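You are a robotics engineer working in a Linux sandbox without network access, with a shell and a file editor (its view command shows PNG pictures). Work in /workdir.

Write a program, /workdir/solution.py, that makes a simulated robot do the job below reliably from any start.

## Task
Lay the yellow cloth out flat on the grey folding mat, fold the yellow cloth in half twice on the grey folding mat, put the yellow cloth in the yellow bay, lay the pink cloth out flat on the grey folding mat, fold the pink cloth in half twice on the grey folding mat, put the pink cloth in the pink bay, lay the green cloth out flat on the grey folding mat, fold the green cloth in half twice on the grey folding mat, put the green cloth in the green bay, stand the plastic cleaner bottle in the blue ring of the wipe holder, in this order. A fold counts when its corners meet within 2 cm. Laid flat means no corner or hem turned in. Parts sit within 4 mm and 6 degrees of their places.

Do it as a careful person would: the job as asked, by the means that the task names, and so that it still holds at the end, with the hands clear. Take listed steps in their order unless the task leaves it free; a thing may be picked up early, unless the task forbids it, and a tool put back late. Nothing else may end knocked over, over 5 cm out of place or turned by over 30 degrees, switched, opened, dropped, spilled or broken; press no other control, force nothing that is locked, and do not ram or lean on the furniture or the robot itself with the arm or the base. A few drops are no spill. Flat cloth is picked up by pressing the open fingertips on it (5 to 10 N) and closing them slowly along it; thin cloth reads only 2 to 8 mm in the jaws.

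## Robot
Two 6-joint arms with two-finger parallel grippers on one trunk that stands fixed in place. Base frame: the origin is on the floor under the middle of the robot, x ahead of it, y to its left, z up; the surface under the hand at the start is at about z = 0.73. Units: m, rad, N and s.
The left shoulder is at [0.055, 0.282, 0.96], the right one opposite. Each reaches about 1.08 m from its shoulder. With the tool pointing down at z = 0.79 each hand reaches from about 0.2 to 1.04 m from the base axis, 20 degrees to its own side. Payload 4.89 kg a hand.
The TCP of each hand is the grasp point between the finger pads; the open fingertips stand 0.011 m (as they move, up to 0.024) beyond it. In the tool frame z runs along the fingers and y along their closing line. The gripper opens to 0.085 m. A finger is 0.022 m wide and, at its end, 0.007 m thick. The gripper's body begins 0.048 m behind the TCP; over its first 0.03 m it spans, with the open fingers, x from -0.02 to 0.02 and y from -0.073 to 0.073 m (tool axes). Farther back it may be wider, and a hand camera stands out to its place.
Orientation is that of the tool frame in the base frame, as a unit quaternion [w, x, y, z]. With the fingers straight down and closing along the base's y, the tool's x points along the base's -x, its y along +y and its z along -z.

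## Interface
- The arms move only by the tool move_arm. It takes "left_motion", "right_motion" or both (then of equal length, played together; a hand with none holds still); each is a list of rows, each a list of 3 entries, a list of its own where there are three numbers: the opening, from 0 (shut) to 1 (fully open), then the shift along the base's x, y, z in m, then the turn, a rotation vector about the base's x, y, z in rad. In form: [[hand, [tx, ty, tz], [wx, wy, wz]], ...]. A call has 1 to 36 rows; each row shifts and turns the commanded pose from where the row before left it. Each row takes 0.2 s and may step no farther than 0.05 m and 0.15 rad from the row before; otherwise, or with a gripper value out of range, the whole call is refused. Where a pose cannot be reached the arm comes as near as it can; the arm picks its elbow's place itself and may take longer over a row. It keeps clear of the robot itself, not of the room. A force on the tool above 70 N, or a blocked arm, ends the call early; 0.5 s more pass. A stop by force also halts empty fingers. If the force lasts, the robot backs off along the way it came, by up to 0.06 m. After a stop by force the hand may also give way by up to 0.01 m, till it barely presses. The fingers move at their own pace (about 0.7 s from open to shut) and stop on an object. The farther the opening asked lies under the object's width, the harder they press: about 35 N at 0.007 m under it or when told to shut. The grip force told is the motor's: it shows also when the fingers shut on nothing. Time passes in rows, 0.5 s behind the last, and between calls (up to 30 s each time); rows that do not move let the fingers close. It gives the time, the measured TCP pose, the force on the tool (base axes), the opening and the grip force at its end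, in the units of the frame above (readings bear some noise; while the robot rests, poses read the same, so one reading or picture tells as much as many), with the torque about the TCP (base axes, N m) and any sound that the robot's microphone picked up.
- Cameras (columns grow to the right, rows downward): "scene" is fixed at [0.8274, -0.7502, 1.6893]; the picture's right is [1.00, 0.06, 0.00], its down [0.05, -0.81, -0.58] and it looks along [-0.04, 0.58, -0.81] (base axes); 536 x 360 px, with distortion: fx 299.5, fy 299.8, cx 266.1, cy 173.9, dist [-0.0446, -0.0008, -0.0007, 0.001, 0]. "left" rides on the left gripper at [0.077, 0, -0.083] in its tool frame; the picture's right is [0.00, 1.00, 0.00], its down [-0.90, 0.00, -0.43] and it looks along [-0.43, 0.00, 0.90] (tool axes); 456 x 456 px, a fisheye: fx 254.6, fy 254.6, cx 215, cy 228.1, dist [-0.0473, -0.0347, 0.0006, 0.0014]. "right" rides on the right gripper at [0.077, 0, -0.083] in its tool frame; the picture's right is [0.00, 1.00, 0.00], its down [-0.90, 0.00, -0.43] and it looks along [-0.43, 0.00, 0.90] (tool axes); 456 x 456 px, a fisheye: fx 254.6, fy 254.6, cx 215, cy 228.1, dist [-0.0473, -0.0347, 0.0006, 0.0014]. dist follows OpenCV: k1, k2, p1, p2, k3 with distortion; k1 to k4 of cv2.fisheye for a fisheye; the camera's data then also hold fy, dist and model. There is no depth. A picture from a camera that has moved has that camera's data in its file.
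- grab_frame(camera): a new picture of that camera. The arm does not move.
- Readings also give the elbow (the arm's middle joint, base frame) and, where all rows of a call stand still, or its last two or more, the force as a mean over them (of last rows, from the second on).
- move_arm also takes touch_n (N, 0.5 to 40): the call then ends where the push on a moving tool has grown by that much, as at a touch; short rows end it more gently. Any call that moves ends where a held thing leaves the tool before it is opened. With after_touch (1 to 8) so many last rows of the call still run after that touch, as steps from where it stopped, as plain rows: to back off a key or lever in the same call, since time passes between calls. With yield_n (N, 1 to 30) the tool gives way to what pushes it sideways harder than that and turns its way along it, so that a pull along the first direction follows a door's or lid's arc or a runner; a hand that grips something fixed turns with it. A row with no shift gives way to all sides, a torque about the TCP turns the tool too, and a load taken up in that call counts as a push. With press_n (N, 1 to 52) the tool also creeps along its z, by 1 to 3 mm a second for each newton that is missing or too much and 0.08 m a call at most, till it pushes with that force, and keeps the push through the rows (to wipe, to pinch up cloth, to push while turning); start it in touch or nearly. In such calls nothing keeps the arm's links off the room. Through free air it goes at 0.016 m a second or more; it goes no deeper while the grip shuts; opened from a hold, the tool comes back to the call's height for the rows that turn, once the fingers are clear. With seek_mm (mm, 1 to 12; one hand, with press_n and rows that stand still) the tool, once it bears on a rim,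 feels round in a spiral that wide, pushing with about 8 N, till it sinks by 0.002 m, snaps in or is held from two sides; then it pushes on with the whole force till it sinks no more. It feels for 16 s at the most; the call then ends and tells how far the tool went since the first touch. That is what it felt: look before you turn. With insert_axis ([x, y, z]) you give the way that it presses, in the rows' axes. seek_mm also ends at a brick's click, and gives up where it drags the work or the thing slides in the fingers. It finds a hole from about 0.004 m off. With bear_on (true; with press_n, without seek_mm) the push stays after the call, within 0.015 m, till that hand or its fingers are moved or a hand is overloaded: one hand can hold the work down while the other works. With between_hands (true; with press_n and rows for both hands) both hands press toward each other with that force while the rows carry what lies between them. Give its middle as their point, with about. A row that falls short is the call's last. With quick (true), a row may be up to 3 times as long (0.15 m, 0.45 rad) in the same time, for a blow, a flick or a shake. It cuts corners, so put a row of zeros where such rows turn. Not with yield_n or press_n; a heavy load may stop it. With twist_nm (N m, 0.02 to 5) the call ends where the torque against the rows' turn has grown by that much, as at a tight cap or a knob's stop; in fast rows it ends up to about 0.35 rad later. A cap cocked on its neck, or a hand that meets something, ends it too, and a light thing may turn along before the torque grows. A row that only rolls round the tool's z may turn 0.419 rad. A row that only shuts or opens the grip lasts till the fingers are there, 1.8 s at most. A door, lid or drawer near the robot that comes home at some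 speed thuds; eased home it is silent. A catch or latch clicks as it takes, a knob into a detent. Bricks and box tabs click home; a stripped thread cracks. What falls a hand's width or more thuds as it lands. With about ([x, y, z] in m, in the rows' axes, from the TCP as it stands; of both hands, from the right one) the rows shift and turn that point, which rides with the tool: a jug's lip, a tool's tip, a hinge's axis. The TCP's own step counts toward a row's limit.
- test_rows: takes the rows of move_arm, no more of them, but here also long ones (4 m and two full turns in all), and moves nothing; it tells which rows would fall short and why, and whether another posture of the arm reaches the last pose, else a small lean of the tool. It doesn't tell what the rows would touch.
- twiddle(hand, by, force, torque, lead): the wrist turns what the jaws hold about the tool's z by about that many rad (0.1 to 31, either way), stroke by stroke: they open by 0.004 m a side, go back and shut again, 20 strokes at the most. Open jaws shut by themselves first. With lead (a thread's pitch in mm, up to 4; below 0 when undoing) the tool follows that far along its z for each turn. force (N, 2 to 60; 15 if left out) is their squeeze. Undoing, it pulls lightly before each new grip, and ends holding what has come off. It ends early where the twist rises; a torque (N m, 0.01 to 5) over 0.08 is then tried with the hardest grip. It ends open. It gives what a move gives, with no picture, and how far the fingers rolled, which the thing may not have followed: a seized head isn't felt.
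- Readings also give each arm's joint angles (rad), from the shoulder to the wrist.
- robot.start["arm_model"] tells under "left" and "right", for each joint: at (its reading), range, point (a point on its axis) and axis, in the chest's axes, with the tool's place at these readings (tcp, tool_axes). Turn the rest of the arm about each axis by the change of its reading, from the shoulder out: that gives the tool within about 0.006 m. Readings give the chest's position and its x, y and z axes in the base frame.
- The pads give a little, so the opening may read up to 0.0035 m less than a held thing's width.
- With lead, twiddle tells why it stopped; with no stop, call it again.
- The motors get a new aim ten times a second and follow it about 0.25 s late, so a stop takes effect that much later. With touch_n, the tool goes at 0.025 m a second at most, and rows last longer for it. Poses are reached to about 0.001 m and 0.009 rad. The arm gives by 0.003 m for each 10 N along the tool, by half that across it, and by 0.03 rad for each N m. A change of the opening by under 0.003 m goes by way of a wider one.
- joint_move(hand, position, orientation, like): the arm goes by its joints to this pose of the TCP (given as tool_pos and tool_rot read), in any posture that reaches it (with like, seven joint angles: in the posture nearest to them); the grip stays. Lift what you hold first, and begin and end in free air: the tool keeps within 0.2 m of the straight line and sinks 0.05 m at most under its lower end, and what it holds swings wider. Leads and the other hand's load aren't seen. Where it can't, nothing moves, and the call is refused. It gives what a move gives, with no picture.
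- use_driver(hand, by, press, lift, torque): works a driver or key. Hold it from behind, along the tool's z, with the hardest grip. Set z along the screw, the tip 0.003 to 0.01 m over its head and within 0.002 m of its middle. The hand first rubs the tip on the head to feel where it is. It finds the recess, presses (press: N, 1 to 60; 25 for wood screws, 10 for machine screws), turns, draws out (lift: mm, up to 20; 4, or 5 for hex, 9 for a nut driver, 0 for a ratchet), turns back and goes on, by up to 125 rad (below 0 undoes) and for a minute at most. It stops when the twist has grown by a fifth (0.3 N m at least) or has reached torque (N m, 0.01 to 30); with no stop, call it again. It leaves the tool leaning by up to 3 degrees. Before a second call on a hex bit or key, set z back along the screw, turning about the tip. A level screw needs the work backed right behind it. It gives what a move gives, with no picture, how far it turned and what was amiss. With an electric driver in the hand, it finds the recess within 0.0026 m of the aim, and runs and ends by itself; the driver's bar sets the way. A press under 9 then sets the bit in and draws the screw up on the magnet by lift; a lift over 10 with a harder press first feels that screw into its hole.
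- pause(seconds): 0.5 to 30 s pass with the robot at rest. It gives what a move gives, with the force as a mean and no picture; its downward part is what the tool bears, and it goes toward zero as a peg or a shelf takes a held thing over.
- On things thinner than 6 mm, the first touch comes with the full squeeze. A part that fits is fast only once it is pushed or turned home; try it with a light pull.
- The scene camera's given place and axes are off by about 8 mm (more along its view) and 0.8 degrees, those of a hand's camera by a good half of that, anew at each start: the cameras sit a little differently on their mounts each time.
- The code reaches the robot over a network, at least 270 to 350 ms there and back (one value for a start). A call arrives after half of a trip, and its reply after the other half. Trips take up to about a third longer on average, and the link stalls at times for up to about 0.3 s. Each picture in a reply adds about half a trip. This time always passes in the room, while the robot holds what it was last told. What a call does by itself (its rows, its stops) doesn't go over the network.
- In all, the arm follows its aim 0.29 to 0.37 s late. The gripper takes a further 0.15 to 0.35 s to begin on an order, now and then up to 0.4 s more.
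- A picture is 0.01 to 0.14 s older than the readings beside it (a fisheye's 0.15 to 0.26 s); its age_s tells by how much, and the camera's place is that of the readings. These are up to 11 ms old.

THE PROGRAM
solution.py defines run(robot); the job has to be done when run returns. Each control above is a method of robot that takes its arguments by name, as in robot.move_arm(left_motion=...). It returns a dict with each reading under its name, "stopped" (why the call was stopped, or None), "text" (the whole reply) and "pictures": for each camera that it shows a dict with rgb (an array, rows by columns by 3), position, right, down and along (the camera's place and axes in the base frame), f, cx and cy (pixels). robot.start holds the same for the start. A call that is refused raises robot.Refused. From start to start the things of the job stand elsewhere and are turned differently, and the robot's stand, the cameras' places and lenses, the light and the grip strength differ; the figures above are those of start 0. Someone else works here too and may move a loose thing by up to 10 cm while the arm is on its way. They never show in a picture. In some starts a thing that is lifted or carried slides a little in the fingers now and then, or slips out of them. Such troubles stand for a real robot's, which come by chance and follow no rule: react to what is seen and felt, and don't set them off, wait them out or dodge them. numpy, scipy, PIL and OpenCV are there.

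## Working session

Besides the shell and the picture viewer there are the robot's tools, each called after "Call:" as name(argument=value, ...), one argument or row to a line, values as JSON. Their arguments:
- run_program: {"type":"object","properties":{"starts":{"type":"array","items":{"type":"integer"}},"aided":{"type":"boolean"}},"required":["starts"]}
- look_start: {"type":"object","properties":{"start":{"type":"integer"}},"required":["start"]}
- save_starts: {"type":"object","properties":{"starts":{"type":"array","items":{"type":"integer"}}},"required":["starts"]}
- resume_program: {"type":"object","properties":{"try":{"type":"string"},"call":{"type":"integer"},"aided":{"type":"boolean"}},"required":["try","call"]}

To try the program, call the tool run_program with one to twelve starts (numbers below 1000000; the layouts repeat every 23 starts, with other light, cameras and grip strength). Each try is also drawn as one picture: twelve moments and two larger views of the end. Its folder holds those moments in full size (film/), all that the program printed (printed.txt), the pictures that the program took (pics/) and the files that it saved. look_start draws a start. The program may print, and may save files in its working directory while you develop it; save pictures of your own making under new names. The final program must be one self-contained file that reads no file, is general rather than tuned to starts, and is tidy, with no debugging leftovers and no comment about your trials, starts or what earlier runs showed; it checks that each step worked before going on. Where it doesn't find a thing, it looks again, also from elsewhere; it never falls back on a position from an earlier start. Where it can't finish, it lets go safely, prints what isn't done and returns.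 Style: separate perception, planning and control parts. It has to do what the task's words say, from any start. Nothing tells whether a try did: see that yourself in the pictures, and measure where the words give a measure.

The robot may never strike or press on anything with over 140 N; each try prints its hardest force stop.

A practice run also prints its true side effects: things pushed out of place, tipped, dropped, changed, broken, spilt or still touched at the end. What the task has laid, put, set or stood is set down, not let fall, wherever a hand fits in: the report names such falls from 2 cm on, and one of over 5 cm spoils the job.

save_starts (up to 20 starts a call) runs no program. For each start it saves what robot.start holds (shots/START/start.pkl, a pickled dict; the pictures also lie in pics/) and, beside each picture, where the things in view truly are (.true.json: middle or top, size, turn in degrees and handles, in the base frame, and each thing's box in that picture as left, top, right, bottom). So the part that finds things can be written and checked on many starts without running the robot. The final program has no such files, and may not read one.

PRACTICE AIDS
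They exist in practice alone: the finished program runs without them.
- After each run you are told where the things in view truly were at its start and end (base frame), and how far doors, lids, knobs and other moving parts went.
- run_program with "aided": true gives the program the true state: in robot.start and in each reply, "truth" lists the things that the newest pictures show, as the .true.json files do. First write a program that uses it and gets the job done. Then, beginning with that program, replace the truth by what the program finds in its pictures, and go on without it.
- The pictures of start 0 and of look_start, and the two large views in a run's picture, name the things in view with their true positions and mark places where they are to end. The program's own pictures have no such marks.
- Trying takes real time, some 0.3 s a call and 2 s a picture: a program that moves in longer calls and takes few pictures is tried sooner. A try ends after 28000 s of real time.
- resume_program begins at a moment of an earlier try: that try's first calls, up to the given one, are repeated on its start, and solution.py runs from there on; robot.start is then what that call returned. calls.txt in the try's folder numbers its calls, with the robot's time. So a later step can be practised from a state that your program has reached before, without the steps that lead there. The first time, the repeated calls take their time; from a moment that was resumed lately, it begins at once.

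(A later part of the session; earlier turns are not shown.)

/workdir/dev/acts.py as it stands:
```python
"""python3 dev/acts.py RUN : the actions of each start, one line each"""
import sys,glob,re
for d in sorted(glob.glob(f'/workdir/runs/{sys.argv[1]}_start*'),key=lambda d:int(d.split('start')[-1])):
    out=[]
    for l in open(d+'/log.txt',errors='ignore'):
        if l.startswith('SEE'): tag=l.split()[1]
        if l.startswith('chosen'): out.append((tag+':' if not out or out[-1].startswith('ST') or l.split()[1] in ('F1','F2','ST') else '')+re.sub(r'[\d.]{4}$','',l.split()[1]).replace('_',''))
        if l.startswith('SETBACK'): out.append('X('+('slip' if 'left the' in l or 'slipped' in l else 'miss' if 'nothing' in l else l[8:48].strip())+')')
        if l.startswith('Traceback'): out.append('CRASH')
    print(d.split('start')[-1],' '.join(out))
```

Call:
run_program(
  starts=[131,132,133,134,135,136,137,138,139,140,141,142],
)

```text
start 131: the program ran to its end; ended at 658 s after 250 calls; force stops 0; side effects: none; picture: runs/022_start131/film.png
truly, at the start (base frame, m): yellow cloth middle [0.764, 0.237, 0.749]; grey folding mat top [0.795, -0.055, 0.733], turned -90.0 degrees; yellow bay top [0.903, -0.335, 0.735], turned -90.0 degrees; pink cloth middle [0.977, 0.212, 0.748]; pink bay top [0.725, -0.335, 0.735], turned -90.0 degrees; green cloth middle [0.814, 0.395, 0.746]; green bay top [0.725, -0.513, 0.735], turned -90.0 degrees; plastic cleaner bottle middle [1.058, -0.107, 0.804], turned -168.0 degrees
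truly, at the end (base frame, m): yellow cloth middle [0.845, -0.146, 0.743]; grey folding mat top [0.795, -0.055, 0.733], turned -90.0 degrees; yellow bay top [0.903, -0.335, 0.735], turned -90.0 degrees; pink cloth middle [0.977, 0.212, 0.748]; pink bay top [0.725, -0.335, 0.735], turned -90.0 degrees; green cloth middle [0.735, -0.513, 0.74]; green bay top [0.725, -0.513, 0.735], turned -90.0 degrees; plastic cleaner bottle middle [1.058, -0.107, 0.804], turned -168.0 degrees
time cap

start 132: the program ran to its end; ended at 806 s after 305 calls; force stops 0; side effects: none; picture: runs/022_start132/film.png
truly, at the start (base frame, m): yellow cloth middle [0.764, 0.237, 0.749]; grey folding mat top [0.795, -0.055, 0.733], turned -90.0 degrees; yellow bay top [0.903, -0.335, 0.735], turned -90.0 degrees; pink cloth middle [0.951, 0.17, 0.746]; pink bay top [0.725, -0.335, 0.735], turned -90.0 degrees; green cloth middle [0.814, 0.395, 0.746]; green bay top [0.725, -0.513, 0.735], turned -90.0 degrees; plastic cleaner bottle middle [1.103, -0.228, 0.804], turned -120.0 degrees; sample cup middle [0.88, 0.65, 1.13], turned 180.0 degrees
truly, at the end (base frame, m): yellow cloth middle [0.764, 0.237, 0.749]; grey folding mat top [0.795, -0.055, 0.733], turned -90.0 degrees; yellow bay top [0.903, -0.335, 0.735], turned -90.0 degrees; pink cloth middle [0.718, -0.334, 0.742]; pink bay top [0.725, -0.335, 0.735], turned -90.0 degrees; green cloth middle [0.814, 0.395, 0.746]; green bay top [0.725, -0.513, 0.735], turned -90.0 degrees; plastic cleaner bottle middle [1.103, -0.228, 0.804], turned -120.0 degrees; sample cup middle [0.88, 0.65, 1.13], turned 180.0 degrees; sample cup middle [0.97, 0.64, 1.13], turned 180.0 degrees; sample cup middle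 [1.06, 0.65, 1.13], turned 180.0 degrees
time cap

start 133: the program ran to its end; ended at 628 s after 228 calls; force stops 0; side effects: none; picture: runs/022_start133/film.png
truly, at the start (base frame, m): yellow cloth middle [0.764, 0.237, 0.749]; grey folding mat top [0.795, -0.055, 0.733], turned -90.0 degrees; yellow bay top [0.903, -0.335, 0.735], turned -90.0 degrees; pink cloth middle [0.931, 0.229, 0.746]; pink bay top [0.725, -0.335, 0.735], turned -90.0 degrees; green cloth middle [0.814, 0.395, 0.746]; green bay top [0.725, -0.513, 0.735], turned -90.0 degrees; plastic cleaner bottle middle [1.045, -0.179, 0.804], turned -48.0 degrees; sample cup middle [0.88, 0.65, 1.13], turned 180.0 degrees
truly, at the end (base frame, m): yellow cloth middle [0.758, -0.056, 0.743]; grey folding mat top [0.795, -0.055, 0.733], turned -90.0 degrees; yellow bay top [0.903, -0.335, 0.735], turned -90.0 degrees; pink cloth middle [0.931, 0.229, 0.746]; pink bay top [0.725, -0.335, 0.735], turned -90.0 degrees; green cloth middle [0.814, 0.395, 0.746]; green bay top [0.725, -0.513, 0.735], turned -90.0 degrees; plastic cleaner bottle middle [1.045, -0.179, 0.804], turned -48.0 degrees
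time cap

start 134: the program ran to its end; ended at 601 s after 223 calls; force stops 0; side effects: none; picture: runs/022_start134/film.png
truly, at the start (base frame, m): yellow cloth middle [0.764, 0.237, 0.749]; grey folding mat top [0.795, -0.055, 0.733], turned -90.0 degrees; yellow bay top [0.903, -0.335, 0.735], turned -90.0 degrees; pink cloth middle [0.979, 0.197, 0.746]; pink bay top [0.725, -0.335, 0.735], turned -90.0 degrees; green cloth middle [0.814, 0.395, 0.746]; green bay top [0.725, -0.513, 0.735], turned -90.0 degrees; plastic cleaner bottle middle [1.084, -0.19, 0.804], turned -58.0 degrees; sample cup middle [0.88, 0.65, 1.13], turned 180.0 degrees; sample cup middle [0.97, 0.64, 1.13], turned 180.0 degrees
truly, at the end (base frame, m): yellow cloth middle [0.764, 0.237, 0.749]; grey folding mat top [0.795, -0.055, 0.733], turned -90.0 degrees; yellow bay top [0.903, -0.335, 0.735], turned -90.0 degrees; pink cloth middle [0.698, 0.032, 0.748]; pink bay top [0.725, -0.335, 0.735], turned -90.0 degrees; green cloth middle [0.814, 0.395, 0.746]; green bay top [0.725, -0.513, 0.735], turned -90.0 degrees; plastic cleaner bottle middle [1.084, -0.19, 0.804], turned -58.0 degrees
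time cap

start 135: the program ran to its end; ended at 764 s after 293 calls; force stops 0; side effects: none; picture: runs/022_start135/film.png
truly, at the start (base frame, m): yellow cloth middle [0.764, 0.237, 0.749]; grey folding mat top [0.795, -0.055, 0.733], turned -90.0 degrees; yellow bay top [0.903, -0.335, 0.735], turned -90.0 degrees; pink cloth middle [0.94, 0.209, 0.75]; pink bay top [0.725, -0.335, 0.735], turned -90.0 degrees; green cloth middle [0.814, 0.395, 0.746]; green bay top [0.725, -0.513, 0.735], turned -90.0 degrees; plastic cleaner bottle middle [1.069, -0.321, 0.804], turned -18.0 degrees
truly, at the end (base frame, m): yellow cloth middle [0.764, 0.237, 0.749]; grey folding mat top [0.795, -0.055, 0.733], turned -90.0 degrees; yellow bay top [0.903, -0.335, 0.735], turned -90.0 degrees; pink cloth middle [0.728, 0.006, 0.744]; pink bay top [0.725, -0.335, 0.735], turned -90.0 degrees; green cloth middle [0.814, 0.395, 0.746]; green bay top [0.725, -0.513, 0.735], turned -90.0 degrees; plastic cleaner bottle middle [1.069, -0.321, 0.804], turned -18.0 degrees
time cap

start 136: the program ran to its end; ended at 705 s after 258 calls; force stops 0; side effects: none; picture: runs/022_start136/film.png
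truly, at the start (base frame, m): yellow cloth middle [0.764, 0.237, 0.749]; grey folding mat top [0.795, -0.055, 0.733], turned -90.0 degrees; yellow bay top [0.903, -0.335, 0.735], turned -90.0 degrees; pink cloth middle [0.928, 0.181, 0.75]; pink bay top [0.725, -0.335, 0.735], turned -90.0 degrees; green cloth middle [0.814, 0.395, 0.746]; green bay top [0.725, -0.513, 0.735], turned -90.0 degrees; plastic cleaner bottle middle [1.071, -0.153, 0.804], turned -159.0 degrees
truly, at the end (base frame, m): yellow cloth middle [0.764, 0.236, 0.746]; grey folding mat top [0.795, -0.055, 0.733], turned -90.0 degrees; yellow bay top [0.903, -0.335, 0.735], turned -90.0 degrees; pink cloth middle [0.928, 0.181, 0.75]; pink bay top [0.725, -0.335, 0.735], turned -90.0 degrees; green cloth middle [0.714, -0.016, 0.744]; green bay top [0.725, -0.513, 0.735], turned -90.0 degrees; plastic cleaner bottle middle [1.071, -0.153, 0.804], turned -159.0 degrees
time cap

start 137: the program ran to its end; ended at 725 s after 283 calls; force stops 0; side effects: none; picture: runs/022_start137/film.png
truly, at the start (base frame, m): yellow cloth middle [0.711, 0.199, 0.747]; grey folding mat top [0.795, -0.055, 0.733], turned -90.0 degrees; yellow bay top [0.903, -0.335, 0.735], turned -90.0 degrees; pink cloth middle [0.927, 0.189, 0.746]; pink bay top [0.725, -0.335, 0.735], turned -90.0 degrees; green cloth middle [0.814, 0.395, 0.746]; green bay top [0.725, -0.513, 0.735], turned -90.0 degrees; plastic cleaner bottle middle [1.052, -0.161, 0.804], turned 36.0 degrees
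truly, at the end (base frame, m): yellow cloth middle [0.669, -0.047, 0.728]; grey folding mat top [0.795, -0.055, 0.733], turned -90.0 degrees; yellow bay top [0.903, -0.335, 0.735], turned -90.0 degrees; pink cloth middle [0.927, 0.189, 0.746]; pink bay top [0.725, -0.335, 0.735], turned -90.0 degrees; green cloth middle [0.814, 0.395, 0.746]; green bay top [0.725, -0.513, 0.735], turned -90.0 degrees; plastic cleaner bottle middle [1.052, -0.161, 0.804], turned 36.0 degrees
time cap

start 138: the program ran to its end; ended at 733 s after 275 calls; force stops 0; side effects: none; picture: runs/022_start138/film.png
truly, at the start (base frame, m): yellow cloth middle [0.764, 0.237, 0.749]; grey folding mat top [0.795, -0.055, 0.733], turned -90.0 degrees; yellow bay top [0.903, -0.335, 0.735], turned -90.0 degrees; pink cloth middle [0.939, 0.2, 0.747]; pink bay top [0.725, -0.335, 0.735], turned -90.0 degrees; green cloth middle [0.814, 0.395, 0.746]; green bay top [0.725, -0.513, 0.735], turned -90.0 degrees; plastic cleaner bottle middle [1.09, -0.19, 0.804], turned 61.0 degrees; sample cup middle [0.88, 0.65, 1.13], turned 180.0 degrees
truly, at the end (base frame, m): yellow cloth middle [0.902, -0.337, 0.741]; grey folding mat top [0.795, -0.055, 0.733], turned -90.0 degrees; yellow bay top [0.903, -0.335, 0.735], turned -90.0 degrees; pink cloth middle [0.958, 0.211, 0.745]; pink bay top [0.725, -0.335, 0.735], turned -90.0 degrees; green cloth middle [0.814, 0.395, 0.746]; green bay top [0.725, -0.513, 0.735], turned -90.0 degrees; plastic cleaner bottle middle [1.09, -0.19, 0.804], turned 61.0 degrees; sample cup middle [0.88, 0.65, 1.13], turned 180.0 degrees; sample cup middle [0.97, 0.64, 1.13], turned 180.0 degrees; sample cup middle [1.06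, 0.65, 1.13], turned 180.0 degrees
time cap

start 139: the program ran to its end; ended at 676 s after 271 calls; force stops 0; side effects: none; picture: runs/022_start139/film.png
truly, at the start (base frame, m): yellow cloth middle [0.72, 0.205, 0.744]; grey folding mat top [0.795, -0.055, 0.733], turned -90.0 degrees; yellow bay top [0.903, -0.335, 0.735], turned -90.0 degrees; pink cloth middle [0.978, 0.183, 0.748]; pink bay top [0.725, -0.335, 0.735], turned -90.0 degrees; green cloth middle [0.814, 0.395, 0.746]; green bay top [0.725, -0.513, 0.735], turned -90.0 degrees; plastic cleaner bottle middle [1.058, -0.077, 0.804], turned 41.0 degrees; sample cup middle [0.88, 0.65, 1.13], turned 180.0 degrees
truly, at the end (base frame, m): yellow cloth middle [0.901, -0.33, 0.74]; grey folding mat top [0.795, -0.055, 0.733], turned -90.0 degrees; yellow bay top [0.903, -0.335, 0.735], turned -90.0 degrees; pink cloth middle [0.725, -0.33, 0.74]; pink bay top [0.725, -0.335, 0.735], turned -90.0 degrees; green cloth middle [0.822, -0.08, 0.743]; green bay top [0.725, -0.513, 0.735], turned -90.0 degrees; plastic cleaner bottle middle [1.058, -0.077, 0.804], turned 41.0 degrees
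time cap

start 140: the program ran to its end; ended at 644 s after 259 calls; force stops 0; side effects: none; picture: runs/022_start140/film.png
truly, at the start (base frame, m): yellow cloth middle [0.764, 0.237, 0.749]; grey folding mat top [0.795, -0.055, 0.733], turned -90.0 degrees; yellow bay top [0.903, -0.335, 0.735], turned -90.0 degrees; pink cloth middle [0.978, 0.19, 0.747]; pink bay top [0.725, -0.335, 0.735], turned -90.0 degrees; green cloth middle [0.814, 0.395, 0.746]; green bay top [0.725, -0.513, 0.735], turned -90.0 degrees; plastic cleaner bottle middle [1.098, -0.3, 0.804], turned -100.0 degrees
truly, at the end (base frame, m): yellow cloth middle [0.764, 0.235, 0.749]; grey folding mat top [0.795, -0.055, 0.733], turned -90.0 degrees; yellow bay top [0.903, -0.335, 0.735], turned -90.0 degrees; pink cloth middle [0.978, 0.19, 0.747]; pink bay top [0.725, -0.335, 0.735], turned -90.0 degrees; green cloth middle [0.716, -0.038, 0.747]; green bay top [0.725, -0.513, 0.735], turned -90.0 degrees; plastic cleaner bottle middle [1.098, -0.3, 0.804], turned -100.0 degrees
time cap

start 141: the program ran to its end; ended at 669 s after 260 calls; force stops 0; side effects: none; picture: runs/022_start141/film.png
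truly, at the start (base frame, m): yellow cloth middle [0.735, 0.182, 0.748]; grey folding mat top [0.795, -0.055, 0.733], turned -90.0 degrees; yellow bay top [0.903, -0.335, 0.735], turned -90.0 degrees; pink cloth middle [0.95, 0.228, 0.757]; pink bay top [0.725, -0.335, 0.735], turned -90.0 degrees; green cloth middle [0.814, 0.395, 0.746]; green bay top [0.725, -0.513, 0.735], turned -90.0 degrees; plastic cleaner bottle middle [1.048, -0.154, 0.804], turned -173.0 degrees
truly, at the end (base frame, m): yellow cloth middle [0.74, -0.032, 0.742]; grey folding mat top [0.795, -0.055, 0.733], turned -90.0 degrees; yellow bay top [0.903, -0.335, 0.735], turned -90.0 degrees; pink cloth middle [0.724, -0.337, 0.74]; pink bay top [0.725, -0.335, 0.735], turned -90.0 degrees; green cloth middle [0.733, -0.508, 0.742]; green bay top [0.725, -0.513, 0.735], turned -90.0 degrees; plastic cleaner bottle middle [1.048, -0.154, 0.804], turned -173.0 degrees
time cap

start 142: the program ran to its end; ended at 631 s after 231 calls; force stops 0; side effects: none; picture: runs/022_start142/film.png
truly, at the start (base frame, m): yellow cloth middle [0.764, 0.237, 0.749]; grey folding mat top [0.795, -0.055, 0.733], turned -90.0 degrees; yellow bay top [0.903, -0.335, 0.735], turned -90.0 degrees; pink cloth middle [0.953, 0.199, 0.751]; pink bay top [0.725, -0.335, 0.735], turned -90.0 degrees; green cloth middle [0.814, 0.395, 0.746]; green bay top [0.725, -0.513, 0.735], turned -90.0 degrees; plastic cleaner bottle middle [1.073, -0.264, 0.804], turned 43.0 degrees
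truly, at the end (base frame, m): yellow cloth middle [0.756, 0.229, 0.747]; grey folding mat top [0.795, -0.055, 0.733], turned -90.0 degrees; yellow bay top [0.903, -0.335, 0.735], turned -90.0 degrees; pink cloth middle [0.953, 0.199, 0.751]; pink bay top [0.725, -0.335, 0.735], turned -90.0 degrees; green cloth middle [0.747, -0.037, 0.741]; green bay top [0.725, -0.513, 0.735], turned -90.0 degrees; plastic cleaner bottle middle [1.073, -0.264, 0.804], turned 43.0 degrees
time cap
```

```bash
cd /workdir; python3 dev/acts.py 022 | head -150; wc -l src*/* | tail -8; ls; ls src
```

```text
131 g0:T T K K P2V TOW g6:F1 FO EV26 T P2 RUB28 P2D TOW g14:F1 P2 RUB37 P2V TOW g19:F1 FO EV18 EV8 g23:ST T
132 p0:T S P1 P2V TOW RUB14 P2V TOW P2D TOW p10:F1 FO EV24 T S S S P1 P2D TOW p20:F1 FO EV38 T P2 P2V TOW p27:F1 FO EV49 EV5 p31:ST
133 y0:T S P1 P2D TOW y5:F1 FO EV40 T S P1 P2V TOW y13:F1 FO EV26 EV4 T S X(the fingers did not get hold of the clot) P1 P1 S P1
134 p0:T S S P1 P1 P2V TOW p7:F1 FO EV36 T P1 S S P2 P2D TOW RUB11 p18:F1 FO EV40 T
135 p0:T S S S P2V TOW p6:F1 FO EV23 T S S S P0 X(the fingers did not get hold of the clot) K P2V TOW RUB13 P2V TOW RUB11 p21:F1 FO X(the fingers did not get hold of the clot) P2 RUB27 RUB27 P2V TOW RUB11 p29:F1 FO EV42 T
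136 g0:T T S P2D TOW g5:F1 FO EV9 EV3 T T P1 P2D TOW g14:F1 FO EV42 T P1 S P1 P2D TOW RUB12 g24:F1 FO EV32 T
137 y0:T S S P1 P2D TOW y6:F1 FO EV42 EV1 T S P2D P2V P2V P2V P2V P2V P2V P2V P2V P2V P2V P2V P2V TOW P2V P2V
138 y0:T T T T T S S X(slip) P1 K P2D TOW RUB14 P2V TOW y14:F1 FO EV45 T S S P1 P2D TOW RUB11 y24:F1 FO EV29 y27:ST
139 y0:T K P2V TOW y4:F1 FO EV9 y7:ST T K K K P2V TOW p14:F1 FO EV19 EV3 EV10 p19:ST T T T T T T
140 g0:T T X(slip) T K S P2D TOW g7:F1 FO EV27 EV0 T K K P2D TOW RUB11 g17:F1 FO EV26 EV17 T T T T S
141 p0:T S P1 P2D TOW p5:F1 FO EV10 EV6 p9:ST T T S P1 P2D TOW g16:F1 FO EV11 g19:ST T T K K
142 g0:T S S S P1 P2D TOW g7:F1 FO EV34 T S P2D TOW g14:F1 P2 S P2V TOW P2V TOW g21:F1 FO X(the fingers did not get hold of the clot) P2
   656 src_021/2_perception.py
   717 src_021/3_planning.py
   439 src_021/4_control.py
   114 src_022/1_common.py
   656 src_022/2_perception.py
   722 src_022/3_planning.py
   437 src_022/4_control.py
 15172 total
__pycache__
dev
pics
runs
shots
solution.py
src
src_016
src_017
src_018
src_019
src_020
src_021
src_022
start0
view
1_common.py
2_perception.py
3_planning.py
4_control.py
```

```bash
cd /workdir; cat src/4_control.py
```

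```text
# ======================================================================================
# Control
# ======================================================================================

TROUBLE = ("its limit", "left the tool", "blocked")     # words in the robot's reasons for a stop
PATIENCE = 13000            # seconds for the cloths, before giving up
BOTTLE_GOES = 6


class Setback(Exception):
    """A step did not work out."""


class Arms:
    """Plays stages on the robot and keeps track of the commanded poses."""

    def __init__(self, robot):
        self.robot = robot
        self.reading = robot.start
        self.mounts = {camera: np.zeros(6) for camera in (*HANDS, "scene")}
        self.poses = {hand: Pose.measured(self.reading[hand + "_tool_pos"], self.reading[hand + "_tool_rot"], OPEN, 0.0)
                      for hand in HANDS}
        self.n = 0; self.t0 = time.time(); self.tag = ''  #DBG

    def gap(self, hand):
        return self.reading[hand + "_finger_gap"]

    def measured(self, hand):
        pose = self.poses[hand]
        return Pose.measured(self.reading[hand + "_tool_pos"], self.reading[hand + "_tool_rot"], pose.gap, pose.yaw)

    def move(self, *stages, hands=HANDS, settle=False, stride=0.045, **options):
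        """Returns whether a touch or search that was asked for ended the move; any other early end is a setback."""
        track = [self.poses, *steps(self.poses, [*stages, *[{}] * (2 * settle)], stride)]
        for first in range(0, len(track) - 1, 36):
            part = track[first:first + 37]
            rows = {hand + "_motion": [self.row(a[hand], b[hand]) for a, b in zip(part, part[1:])] for hand in hands}
            try:
                self.reading = self.robot.move_arm(**rows, **options)
            except self.robot.Refused as refusal:
                raise Setback(f"a move was refused: {refusal}") from refusal
            self.poses = dict(part[-1])
            stopped = self.reading["stopped"]
            r = self.reading  #DBG
            log('t', r['time_s'], 'real', int(time.time() - self.t0), 'rows', len(part) - 1, options, [l[:150] for l in r['text'].split('\n') if not l.startswith(('left_', 'right_', 'chest', 'time_s', 'left joints', 'right joints', 'truth'))])  #DBG
            for h in hands: log('    ', h, r[h + '_tool_pos'], 'err', np.round(1000 * (np.array(r[h + '_tool_pos']) - self.poses[h].pos), 1), 'yaw %.2f lean %.2f' % (self.poses[h].yaw, norm(self.poses[h].lean)), 'F', r[h + '_ft_force'], 'gap', r[h + '_finger_gap'], r[h + '_finger_force'])  #DBG
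            astray = any(norm(self.measured(hand).pos - self.poses[hand].pos) > 0.02 for hand in hands)
            at_rest = settle and first + 37 >= len(track)
            if stopped or astray or at_rest or "press_n" in options:
                for hand in hands:
                    give = 0.0003 * max(self.reading[hand + "_ft_force"][2], 0) * ("press_n" in options)
                    self.poses[hand] = self.measured(hand).moved(-give * UP)
            if stopped and options.keys() & {"touch_n", "seek_mm"} and not any(word in stopped for word in TROUBLE):
                return True
            if stopped or (astray and "press_n" not in options):
                raise Setback(stopped or "a hand fell short of its goal")
        return False

    @staticmethod
    def row(a, b):
        turn = cv2.Rodrigues(b.axes @ a.axes.T)[0].ravel()
        return [float(min(b.gap / OPEN, 1)), (b.pos - a.pos).tolist(), turn.tolist()]

    def look(self, camera):
        picture = self.robot.grab_frame(camera=camera)["pictures"][camera]
        self.n += 1; log('look', self.n, camera, self.tag)  #DBG
        pickle.dump({'pic': picture, 'mount': self.mounts[camera]}, open('f%03d_%s_%s.pkl' % (self.n, camera, self.tag), 'wb'))  #DBG
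        return View(camera, picture, self.mounts[camera])


class Job:
    """The steps of the job, each checked before the next."""

    def __init__(self, robot):
        self.arms = Arms(robot)
        self.plan = Planner()
        self.ring = None
        self.deadline = time.monotonic() + PATIENCE

    # ------------------------------------------------------------ moving and looking

    def go(self, goal, first=()):
        """Takes the stages in first, then a free way to the goal, and comes to rest."""
        poses = self.arms.poses
        for stage in first:
            poses = {**poses, **stage}
        route = self.plan.route(poses, goal)
        if route is None:
            if first:
                self.arms.move(*first)
            raise Setback("there is no free way for the hands")
        self.arms.move(*first, *route, settle=True)

    def views_from(self, goal, cameras=HANDS):
        if any(norm(pose.pos - self.arms.poses[hand].pos) + abs(pose.yaw - self.arms.poses[hand].yaw) > 0.03
               for hand, pose in goal.items()):
            self.go(goal)
        return [self.arms.look(camera) for camera in cameras]

    def views_of(self, xy, hand=None):
        hand, goals = self.plan.viewpoints(xy, hand)
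        goals.sort(key=lambda goal: norm(goal[hand].pos - self.arms.poses[hand].pos))
        return [self.views_from(goal, [hand])[0] for goal in goals]

    def close_view(self, xy):
        goal = {"right": self.plan.lookout("right", xy + [0.05, 0], height=0.07), "left": self.plan.park("left")}
        tag = self.arms.tag; self.arms.tag = ('lbay' if 'x' in tag else 'lmat') + tag; view = self.views_from(goal, ["right"])[0]; self.arms.tag = tag; return view  #DBG
        return self.views_from(goal, ["right"])[0]

    def search(self, finder, views, what):
        """What finder makes of the views at hand, else of views from further places over the table."""
        found = finder(views)
        for ahead, left in ((0.75, 0.15), (0.92, 0.15), (0.75, 0.33), (0.92, 0.42), (0.7, 0.55)):
            if found is None:
                goal = {hand: self.plan.lookout(hand, [ahead, min(left * SIDE[hand], 0.36)], height=0.28) for hand in HANDS}
                found = finder(self.views_from(goal, (*HANDS, "scene")))
        if found is None:
            raise Setback(f"the {what} is not to be seen")
        return found

    def survey(self):
        """Finds the mat, the bays and the ring, and calibrates the hand cameras on the mat's edges."""
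        def first(finder):
            return lambda views: next((found for found in map(finder, views) if found is not None), None)

        self.arms.tag = 'cal'  #DBG
        plan, scene = self.plan, self.arms.look("scene")
        plan.mat = self.search(first(find_mat), [scene], "mat")
        views = [view for goal in plan.calibration_poses() for view in self.views_from(goal)]
        plan.mat, mounts = calibrate(views, first(find_mat)(views) or plan.mat)
        self.arms.mounts.update(mounts)
        plan.brink = find_brink(views, plan.mat)
        log('mat', plan.mat, mounts, plan.brink)  #DBG
        for colour in CLOTHS:
            plan.bays[colour] = self.search(first(lambda view: find_bay(view, colour)), views + [scene], colour + " bay")
        self.arms.tag = 'bays'  #DBG
        holder = np.mean([bay.centre for bay in plan.bays.values()], axis=0)
        close = self.views_of(holder + [0.05, 0])
        for colour, bay in plan.bays.items():
            nearest_first = sorted(close, key=lambda view: norm(view.place[:2] - bay.centre))
            plan.bays[colour] = first(lambda view: find_bay(view, colour))(nearest_first) or bay
        self.ring = self.search(lambda seen: find_ring(seen, holder), close, "blue ring")
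        plan.cap = find_cap(views + close + [scene])
        log('bays', plan.bays, 'cap', plan.cap, self.ring)  #DBG

    def see(self, colour):
        """The cloth of this colour as it lies now."""
        plan = self.plan
        views = self.views_from(plan.watch())
        cap = find_cap(views)
        plan.cap = plan.cap if cap is None else cap
        spot = self.search(lambda seen: spot_cloth(seen, colour, plan.bays[colour]), views, colour + " cloth")
        if plan.mat.outside(spot) > 0.0:
            views = self.views_of(spot)
        cloth = find_cloth(views, colour, Grid(spot, 0.25, 0.001), plan.mat.z, plan.bays)
        if cloth is None:
            raise Setback(f"the {colour} cloth is not where it was spotted")
        q = cloth.quad  #DBG
        log('SEE', self.arms.tag, 'area %.4f' % cloth.area, 'centre', q.centre, 'sides', q.sides, 'gaps', q.gaps, 'stray', q.stray, 'skew', q.skew, 'yaw', wrap(bearing(q.normals[0]), np.pi / 2))  #DBG
        return cloth

    # ------------------------------------------------------------ handling cloth

    def shut(self, targets, grips):
        """Presses the open fingertips on the cloth, shuts them, and eases off so that they grip in full."""
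        arms, hands = self.arms, list(targets)
        closing = [{hand: pose.moved(gap=0.0) for hand, pose in targets.items()}]
        if any(grips[hand].drift is not None for hand in hands):
            closing = [{hand: pose.moved(at(share * grips[hand].drift, 0), (1 - share) * pose.gap)
                        for hand, pose in targets.items()} for share in np.linspace(0, 1, 9)[1:]] + [{}, {}]
        arms.move(targets, {}, {}, *closing, hands=hands, press_n=PRESS_FORCE)
        arms.move({hand: arms.measured(hand).moved(0.0005 * UP) for hand in hands}, {}, hands=hands)
        weak = [hand for hand in hands if arms.reading[hand + "_finger_force"] < 15
                and arms.gap(hand) > (0.0013 if grips[hand].firm else 0.005)]
        if weak:
            eased = {hand: arms.poses[hand].moved(0.0012 * UP) for hand in weak}
            arms.move(eased, {hand: pose.moved(gap=arms.gap(hand) + 0.004) for hand, pose in eased.items()}, eased, {}, hands=weak)

    def tip_pleats(self, grips):
        """A pleat with a flat top props the fingers apart; taken again a little aside, it tips over."""
        arms = self.arms
        for aside in (0.004, -0.008):
            propped = {hand: arms.poses[hand] for hand, grip in grips.items()
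                       if grip.firm and grip.drift is None and arms.gap(hand) > 0.008}
            if propped:
                log('PROPPED', {h: arms.gap(h) for h in propped})  #DBG
                opened = {hand: pose.moved(0.002 * UP, 0.024) for hand, pose in propped.items()}
                arms.move(opened, {}, hands=list(propped))
                self.shut({hand: pose.moved(aside * pose.axes[:, 1]) for hand, pose in opened.items()},
                          {hand: replace(grips[hand], drift=None) for hand in propped})

    def pinch(self, handling):
        """Pinches the cloth at each grip; a miss is tried again further in."""
        arms, grips = self.arms, handling.grips
        arms.move(*handling.approach, settle=True)
        targets = handling.approach[-1]
        for _ in range(2):
            self.shut(targets, grips)
            self.tip_pleats(grips)
            targets = {hand: pose.moved(at(grips[hand].inward, 0), pose.gap + 0.004)
                       for hand, pose in targets.items() if not grips[hand].least <= arms.gap(hand) <= grips[hand].most}
            log('PINCH', {h: arms.gap(h) for h in grips})  #DBG
            if not targets:
                return
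            opened = {hand: arms.poses[hand].moved(0.002 * UP, 0.02) for hand in targets}
            arms.move(opened, {}, {hand: pose.moved(0.012 * UP) for hand, pose in opened.items()},
                      {hand: pose.moved(0.012 * UP) for hand, pose in targets.items()}, {}, targets, hands=list(targets))
        raise Setback("the fingers did not get hold of the cloth")

    def handle(self, handling, colour):
        """Pinches the cloth up, lays it down, lets go and returns where the fingers left it."""
        plan, arms, hands = self.plan, self.arms, list(handling.grips)
        self.pinch(handling)
        first = {hand: arms.gap(hand) for hand in hands}
        stride = 0.035 if any(grip.firm for grip in handling.grips.values()) else 0.045
        arms.move(*handling.lift, hands=hands, stride=stride)
        lay = handling.lay
        if handling.stretch > 0:
            top = dict(arms.poses)
            apart = unit(top["left"].tip - top["right"].tip) * handling.stretch / 2
            arms.move({hand: top[hand].moved(SIDE[hand] * apart) for hand in HANDS}, touch_n=2.0)
            lay = plan.stretched(lay, top, arms.poses)
        if any(arms.gap(hand) < grip.least - 0.0003 for hand, grip in handling.grips.items()):
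            raise Setback("the cloth slipped out")
        # A bundle is not pressed on the mat, where it may catch.
        bundled = [hand for hand in hands if not handling.grips[hand].firm and (first[hand] > 0.0045 or arms.gap(hand) > 0.0032)]
        log('BUNDLED', bundled)  #DBG
        last = {hand: pose.moved(0.011 * (hand in bundled) * UP) for hand, pose in lay[-1].items()}
        arms.move(*lay[:-1], last, hands=hands, stride=stride)
        held = [pose.tip[:2] for pose in lay[-1].values()]
        if plan.inland(held[0]) < 0:
            cover = cover_behind(arms.look("scene"), colour, plan.mat.point(-plan.brink))
            log('COVER', cover)  #DBG
            if cover < 0.5:
                raise Setback("the cloth might slide off the table")
        self.release(hands, [[entry for entry in step if entry[0] not in bundled] for step in handling.parting])
        return held

    def slide(self, slide):
        """Presses the fingertips on the cloth, slides them and lifts them off again."""
        arms, hands = self.arms, list(slide.grips)
        arms.move(*slide.approach, settle=True)
        stride = 0.004 * (len(hands) + len(slide.goal) - 1)
        arms.move({}, {}, {}, {}, slide.goal, {}, hands=hands, stride=stride, press_n=slide.force)
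        self.go(self.plan.watch(), [{hand: arms.poses[hand].moved(rise * UP) for hand in hands} for rise in (0.008, 0.03)])

    def release(self, hands, parting=()):
        """Lets go, pressing on the cloth through the steps of a parting, and brings the hands back over the mat."""
        arms = self.arms
        held = {hand: arms.poses[hand] for hand in hands}
        opening = [{hand: reaching(hand, held[hand].tip + at(shift, 0), held[hand].yaw, gap, held[hand].lean, spare=0.003)
                    for hand, shift, gap in step} for step in parting]
        if any(opening):
            arms.move({}, {}, {}, *opening, hands=list(opening[0]), stride=0.008, press_n=PARTING_FORCE)
        opened = {hand: pose.moved(0.002 * UP, arms.gap(hand) + 0.014) for hand, pose in held.items() if arms.poses[hand].gap == 0}
        poses = {**arms.poses, **opened}
        back = {hand: poses[hand].moved(-0.03 * poses[hand].axis) for hand in hands}
        up = {hand: reaching(hand, pose.tip + 0.06 * UP, pose.yaw, pose.gap, pose.lean) for hand, pose in back.items()}
        self.go(self.plan.watch(), [opened] * 4 * bool(opened) + [back, up])

    def recover(self):
        """After a setback: clears the hands; what they hold aloft or over the table's edge is laid on the mat."""
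        plan, arms = self.plan, self.arms
        inland = {hand: plan.inland(pose.tip[:2]) for hand, pose in arms.poses.items()}
        holding = [hand for hand, pose in arms.poses.items() if pose.gap == 0 and arms.gap(hand) > 0.001
                   and (pose.tip[2] > TABLE_Z + 0.04 or inland[hand] < 0.02)]
        free = {hand: arms.poses[hand].moved(gap=0.03) for hand in HANDS if hand not in holding}
        raised = {}
        for hand, pose in {**arms.poses, **free}.items():
            xy = pose.tip[:2] + (hand in holding) * max(0.12 - inland[hand], 0) * heading(plan.mat.yaw)
            raised[hand] = reaching(hand, at(xy, max(pose.tip[2], TABLE_Z + 0.15)), pose.yaw, pose.gap, pose.lean)
        arms.move(free, {}, {}, raised)
        if holding:
            hand = max(holding, key=arms.gap)
            other, (end, way) = OTHER[hand], list(plan.lanes())[4 + (hand == "right")]
            lane = [{hand: reaching(hand, at(end - back * way, plan.mat.z + height), arms.poses[hand].yaw, 0.0)}
                    for back, height in lay_track(0.3, 0.02, 0.012)]
            self.go({other: plan.park(other), **lane[0]}, [{other: arms.poses[other].moved(gap=0.03)}, {}, {}])
            arms.move(*lane[1:], hands=[hand])
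            self.release([hand])

    def inspect(self, cloth, progress):
        """How often the cloth is neatly folded on the mat (else None) and, if twice, its layers."""
        if self.plan.mat.outside(cloth.quad.corners).max() > 0.003:
            return None, None
        if is_flat(cloth):
            return 0, None
        if progress.folds == 1 and is_halved(cloth):
            return 1, None
        if progress.folds == 2 and is_quartered(cloth, progress.fold, FOLD_SHORT):
            return 2, find_layers(self.close_view(cloth.centre), cloth, progress.fold)
        return None, None

    def is_in_bay(self, colour, fold):
        bay = self.plan.bays[colour]
        return is_stowed(self.views_of(bay.centre), colour, bay) and is_smooth(self.close_view(bay.centre), bay.centre, fold)

    def put_away(self, colour):
        """Lays a cloth flat, folds it twice and stows it; after a step that has spoilt it, lays it flat anew."""
        plan, arms = self.plan, self.arms
        progress, upset = Progress(), False
        while time.monotonic() < self.deadline:
            self.count = getattr(self, 'count', -1) + 1; arms.tag = '%s%d' % (colour[0], self.count)  #DBG
            go = None
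            try:
                if upset:
                    self.recover()
                    upset = False
                cloth = self.see(colour)
                OPT.get('seen', lambda *a: 0)(self, cloth, progress)  #DBG
                progress.folds, layers = self.inspect(cloth, progress)
                log('FOLDS', progress.folds); OPT.get('cap', lambda *a: 0)(self, cloth, progress)  #DBG
                go = plan.next_go(arms.poses, cloth, progress, layers, plan.bays[colour])
                if go is None:
                    raise Setback("no grip on the cloth can be reached")
                if isinstance(go, Slide):
                    self.slide(go)
                    progress = go.after
                else:
                    progress = replace(go.after, held=self.handle(go, colour))
                if progress.stowed: OPT.get('stowed', lambda *a: 0)(self, plan.bays[colour], progress)  #DBG
                if progress.stowed and self.is_in_bay(colour, progress.fold):
                    return
            except Setback as setback:  #DBG
                log('SETBACK', setback)  #DBG
#FINAL            except Setback:
                tried = [grip.xy for grip in go.grips.values()] if go else [plan.mat.centre]
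                progress = Progress(None if progress.missed else progress.folds, progress.fold, progress.held,
                                    progress.missed + tried, progress.stroked, progress.towed)
                upset = True
        raise Setback(f"the {colour} cloth would not lie as it should")

    # ------------------------------------------------------------ the bottle

    def see_cap(self, views=()):
        """The middle of the bottle's cap, from close by."""
        plan = self.plan
        if plan.cap is not None:
            views = self.views_of(plan.cap[:2] - [0.15, 0], "right")
        rough = self.search(find_cap, views, "bottle")
        if plan.cap is None or norm(rough - plan.cap) > 0.06:
            plan.cap = rough
            close = find_cap(self.views_of(rough[:2] - [0.15, 0], "right"))
            rough = rough if close is None else close
        plan.cap = rough
        log('CAP', rough)  #DBG
        return rough

    def grasp_bottle(self, cap):
        """Takes the upright bottle by its body; returns where its foot is and the hand's lean."""
        plan, arms = self.plan, self.arms
        foot = at(cap, cap[2] - CAP_HEIGHT if cap[2] - CAP_HEIGHT > TABLE_Z + 0.012 else TABLE_Z)
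        lean = plan.bottle_lean(foot)
        if lean is None:
            raise Setback("the bottle is out of reach")
        grasp = plan.bottle_pose(foot, OPEN, lean)
        if not shows_cap(self.views_from({"right": grasp.moved(-0.1 * grasp.axis)}, ["right"])[0], cap):
            raise Setback("the bottle is not where it was")
        arms.move({"right": grasp}, hands=["right"], stride=0.02, settle=True)
        arms.move({"right": grasp.moved(gap=0.0)}, hands=["right"], settle=True)
        if abs(arms.gap("right") - BOTTLE_WIDTH) > 0.008:
            raise Setback("the fingers missed the bottle")
        return foot, lean

    def seat_bottle(self, foot, lean):
        """Carries the held bottle over the ring and feels it in; if it won't go in, back to where it stood."""
        plan, arms = self.plan, self.arms

        def foot_height():
            return arms.measured("right").pos[2] - BOTTLE_GRIP - HOLDER_FLOOR_Z

        track = [{"right": plan.bottle_pose(point, 0.0, lean)} for point in plan.bottle_track(foot, self.ring)]
        arms.move(*track, hands=["right"], stride=0.03, settle=True)
        arms.look('right')  #DBG
        self.lower_bottle()
        log('FOOT', foot_height())  #DBG
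        if foot_height() > 0.015:
            arms.move({}, {}, hands=["right"], press_n=10, seek_mm=8, insert_axis=[0, 0, -1])
            log('FOOT', foot_height())  #DBG
        if foot_height() > 0.022:
            arms.move(*track[::-1], hands=["right"], stride=0.03, settle=True)
            raise Setback("the bottle does not go into the ring")
        self.free_bottle()
        plan.cap = at(self.ring.centre, HOLDER_FLOOR_Z + CAP_HEIGHT)

    def lower_bottle(self):
        """Lowers the held bottle until it stands on something."""
        pose = self.arms.poses["right"]
        self.arms.move({"right": replace(pose, pos=at(pose.pos, TABLE_Z + BOTTLE_GRIP - 0.005))},
                       hands=["right"], stride=0.004, touch_n=4.0)

    def free_bottle(self):
        pose = self.arms.poses["right"].moved(gap=OPEN)
        self.arms.move({"right": pose}, {}, {"right": pose.moved(-0.12 * pose.axis)}, hands=["right"], stride=0.02)

    def stand_bottle(self):
        """Stands the bottle in its ring and looks whether it is there."""
        arms = self.arms
        arms.tag = 'bottle'  #DBG
        for _ in range(BOTTLE_GOES):
            try:
                cap = self.see_cap()
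                if norm(cap[:2] - self.ring.centre) < 0.01 and abs(cap[2] - CAP_HEIGHT - HOLDER_FLOOR_Z) < 0.012:
                    return
                if cap[2] < TABLE_Z + 0.09: raise Setback('lying')  #DBG
                self.seat_bottle(*self.grasp_bottle(cap))
            except Setback as setback:  #DBG
                log('SETBACK', setback)  #DBG
#FINAL            except Setback:
                if arms.poses["right"].gap == 0 and arms.gap("right") > BOTTLE_WIDTH / 2:
                    self.lower_bottle()
                self.free_bottle()
        raise Setback("the bottle would not stand in its ring")

    def let_go(self):
        """Leaves the hands empty and away from the work, as far as the robot still can."""
        with suppress(Setback):
            self.recover()
        with suppress(Setback):
            self.go({hand: self.plan.park(hand) for hand in HANDS})


def run(robot):
    job = Job(robot)
    todo = [f"the {colour} cloth is not folded and in its bay" for colour in CLOTHS] + ["the bottle is not in its ring"]
    try:
        job.survey()
        for colour in CLOTHS:
            job.put_away(colour)
            todo.pop(0)
        job.stand_bottle()
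        print("All three cloths lie folded in their bays, and the bottle stands in its ring.")
    except Setback as setback:
        job.let_go()
        print(f"Stopped, as {setback}. Not done: {'; '.join(todo)}.")
```

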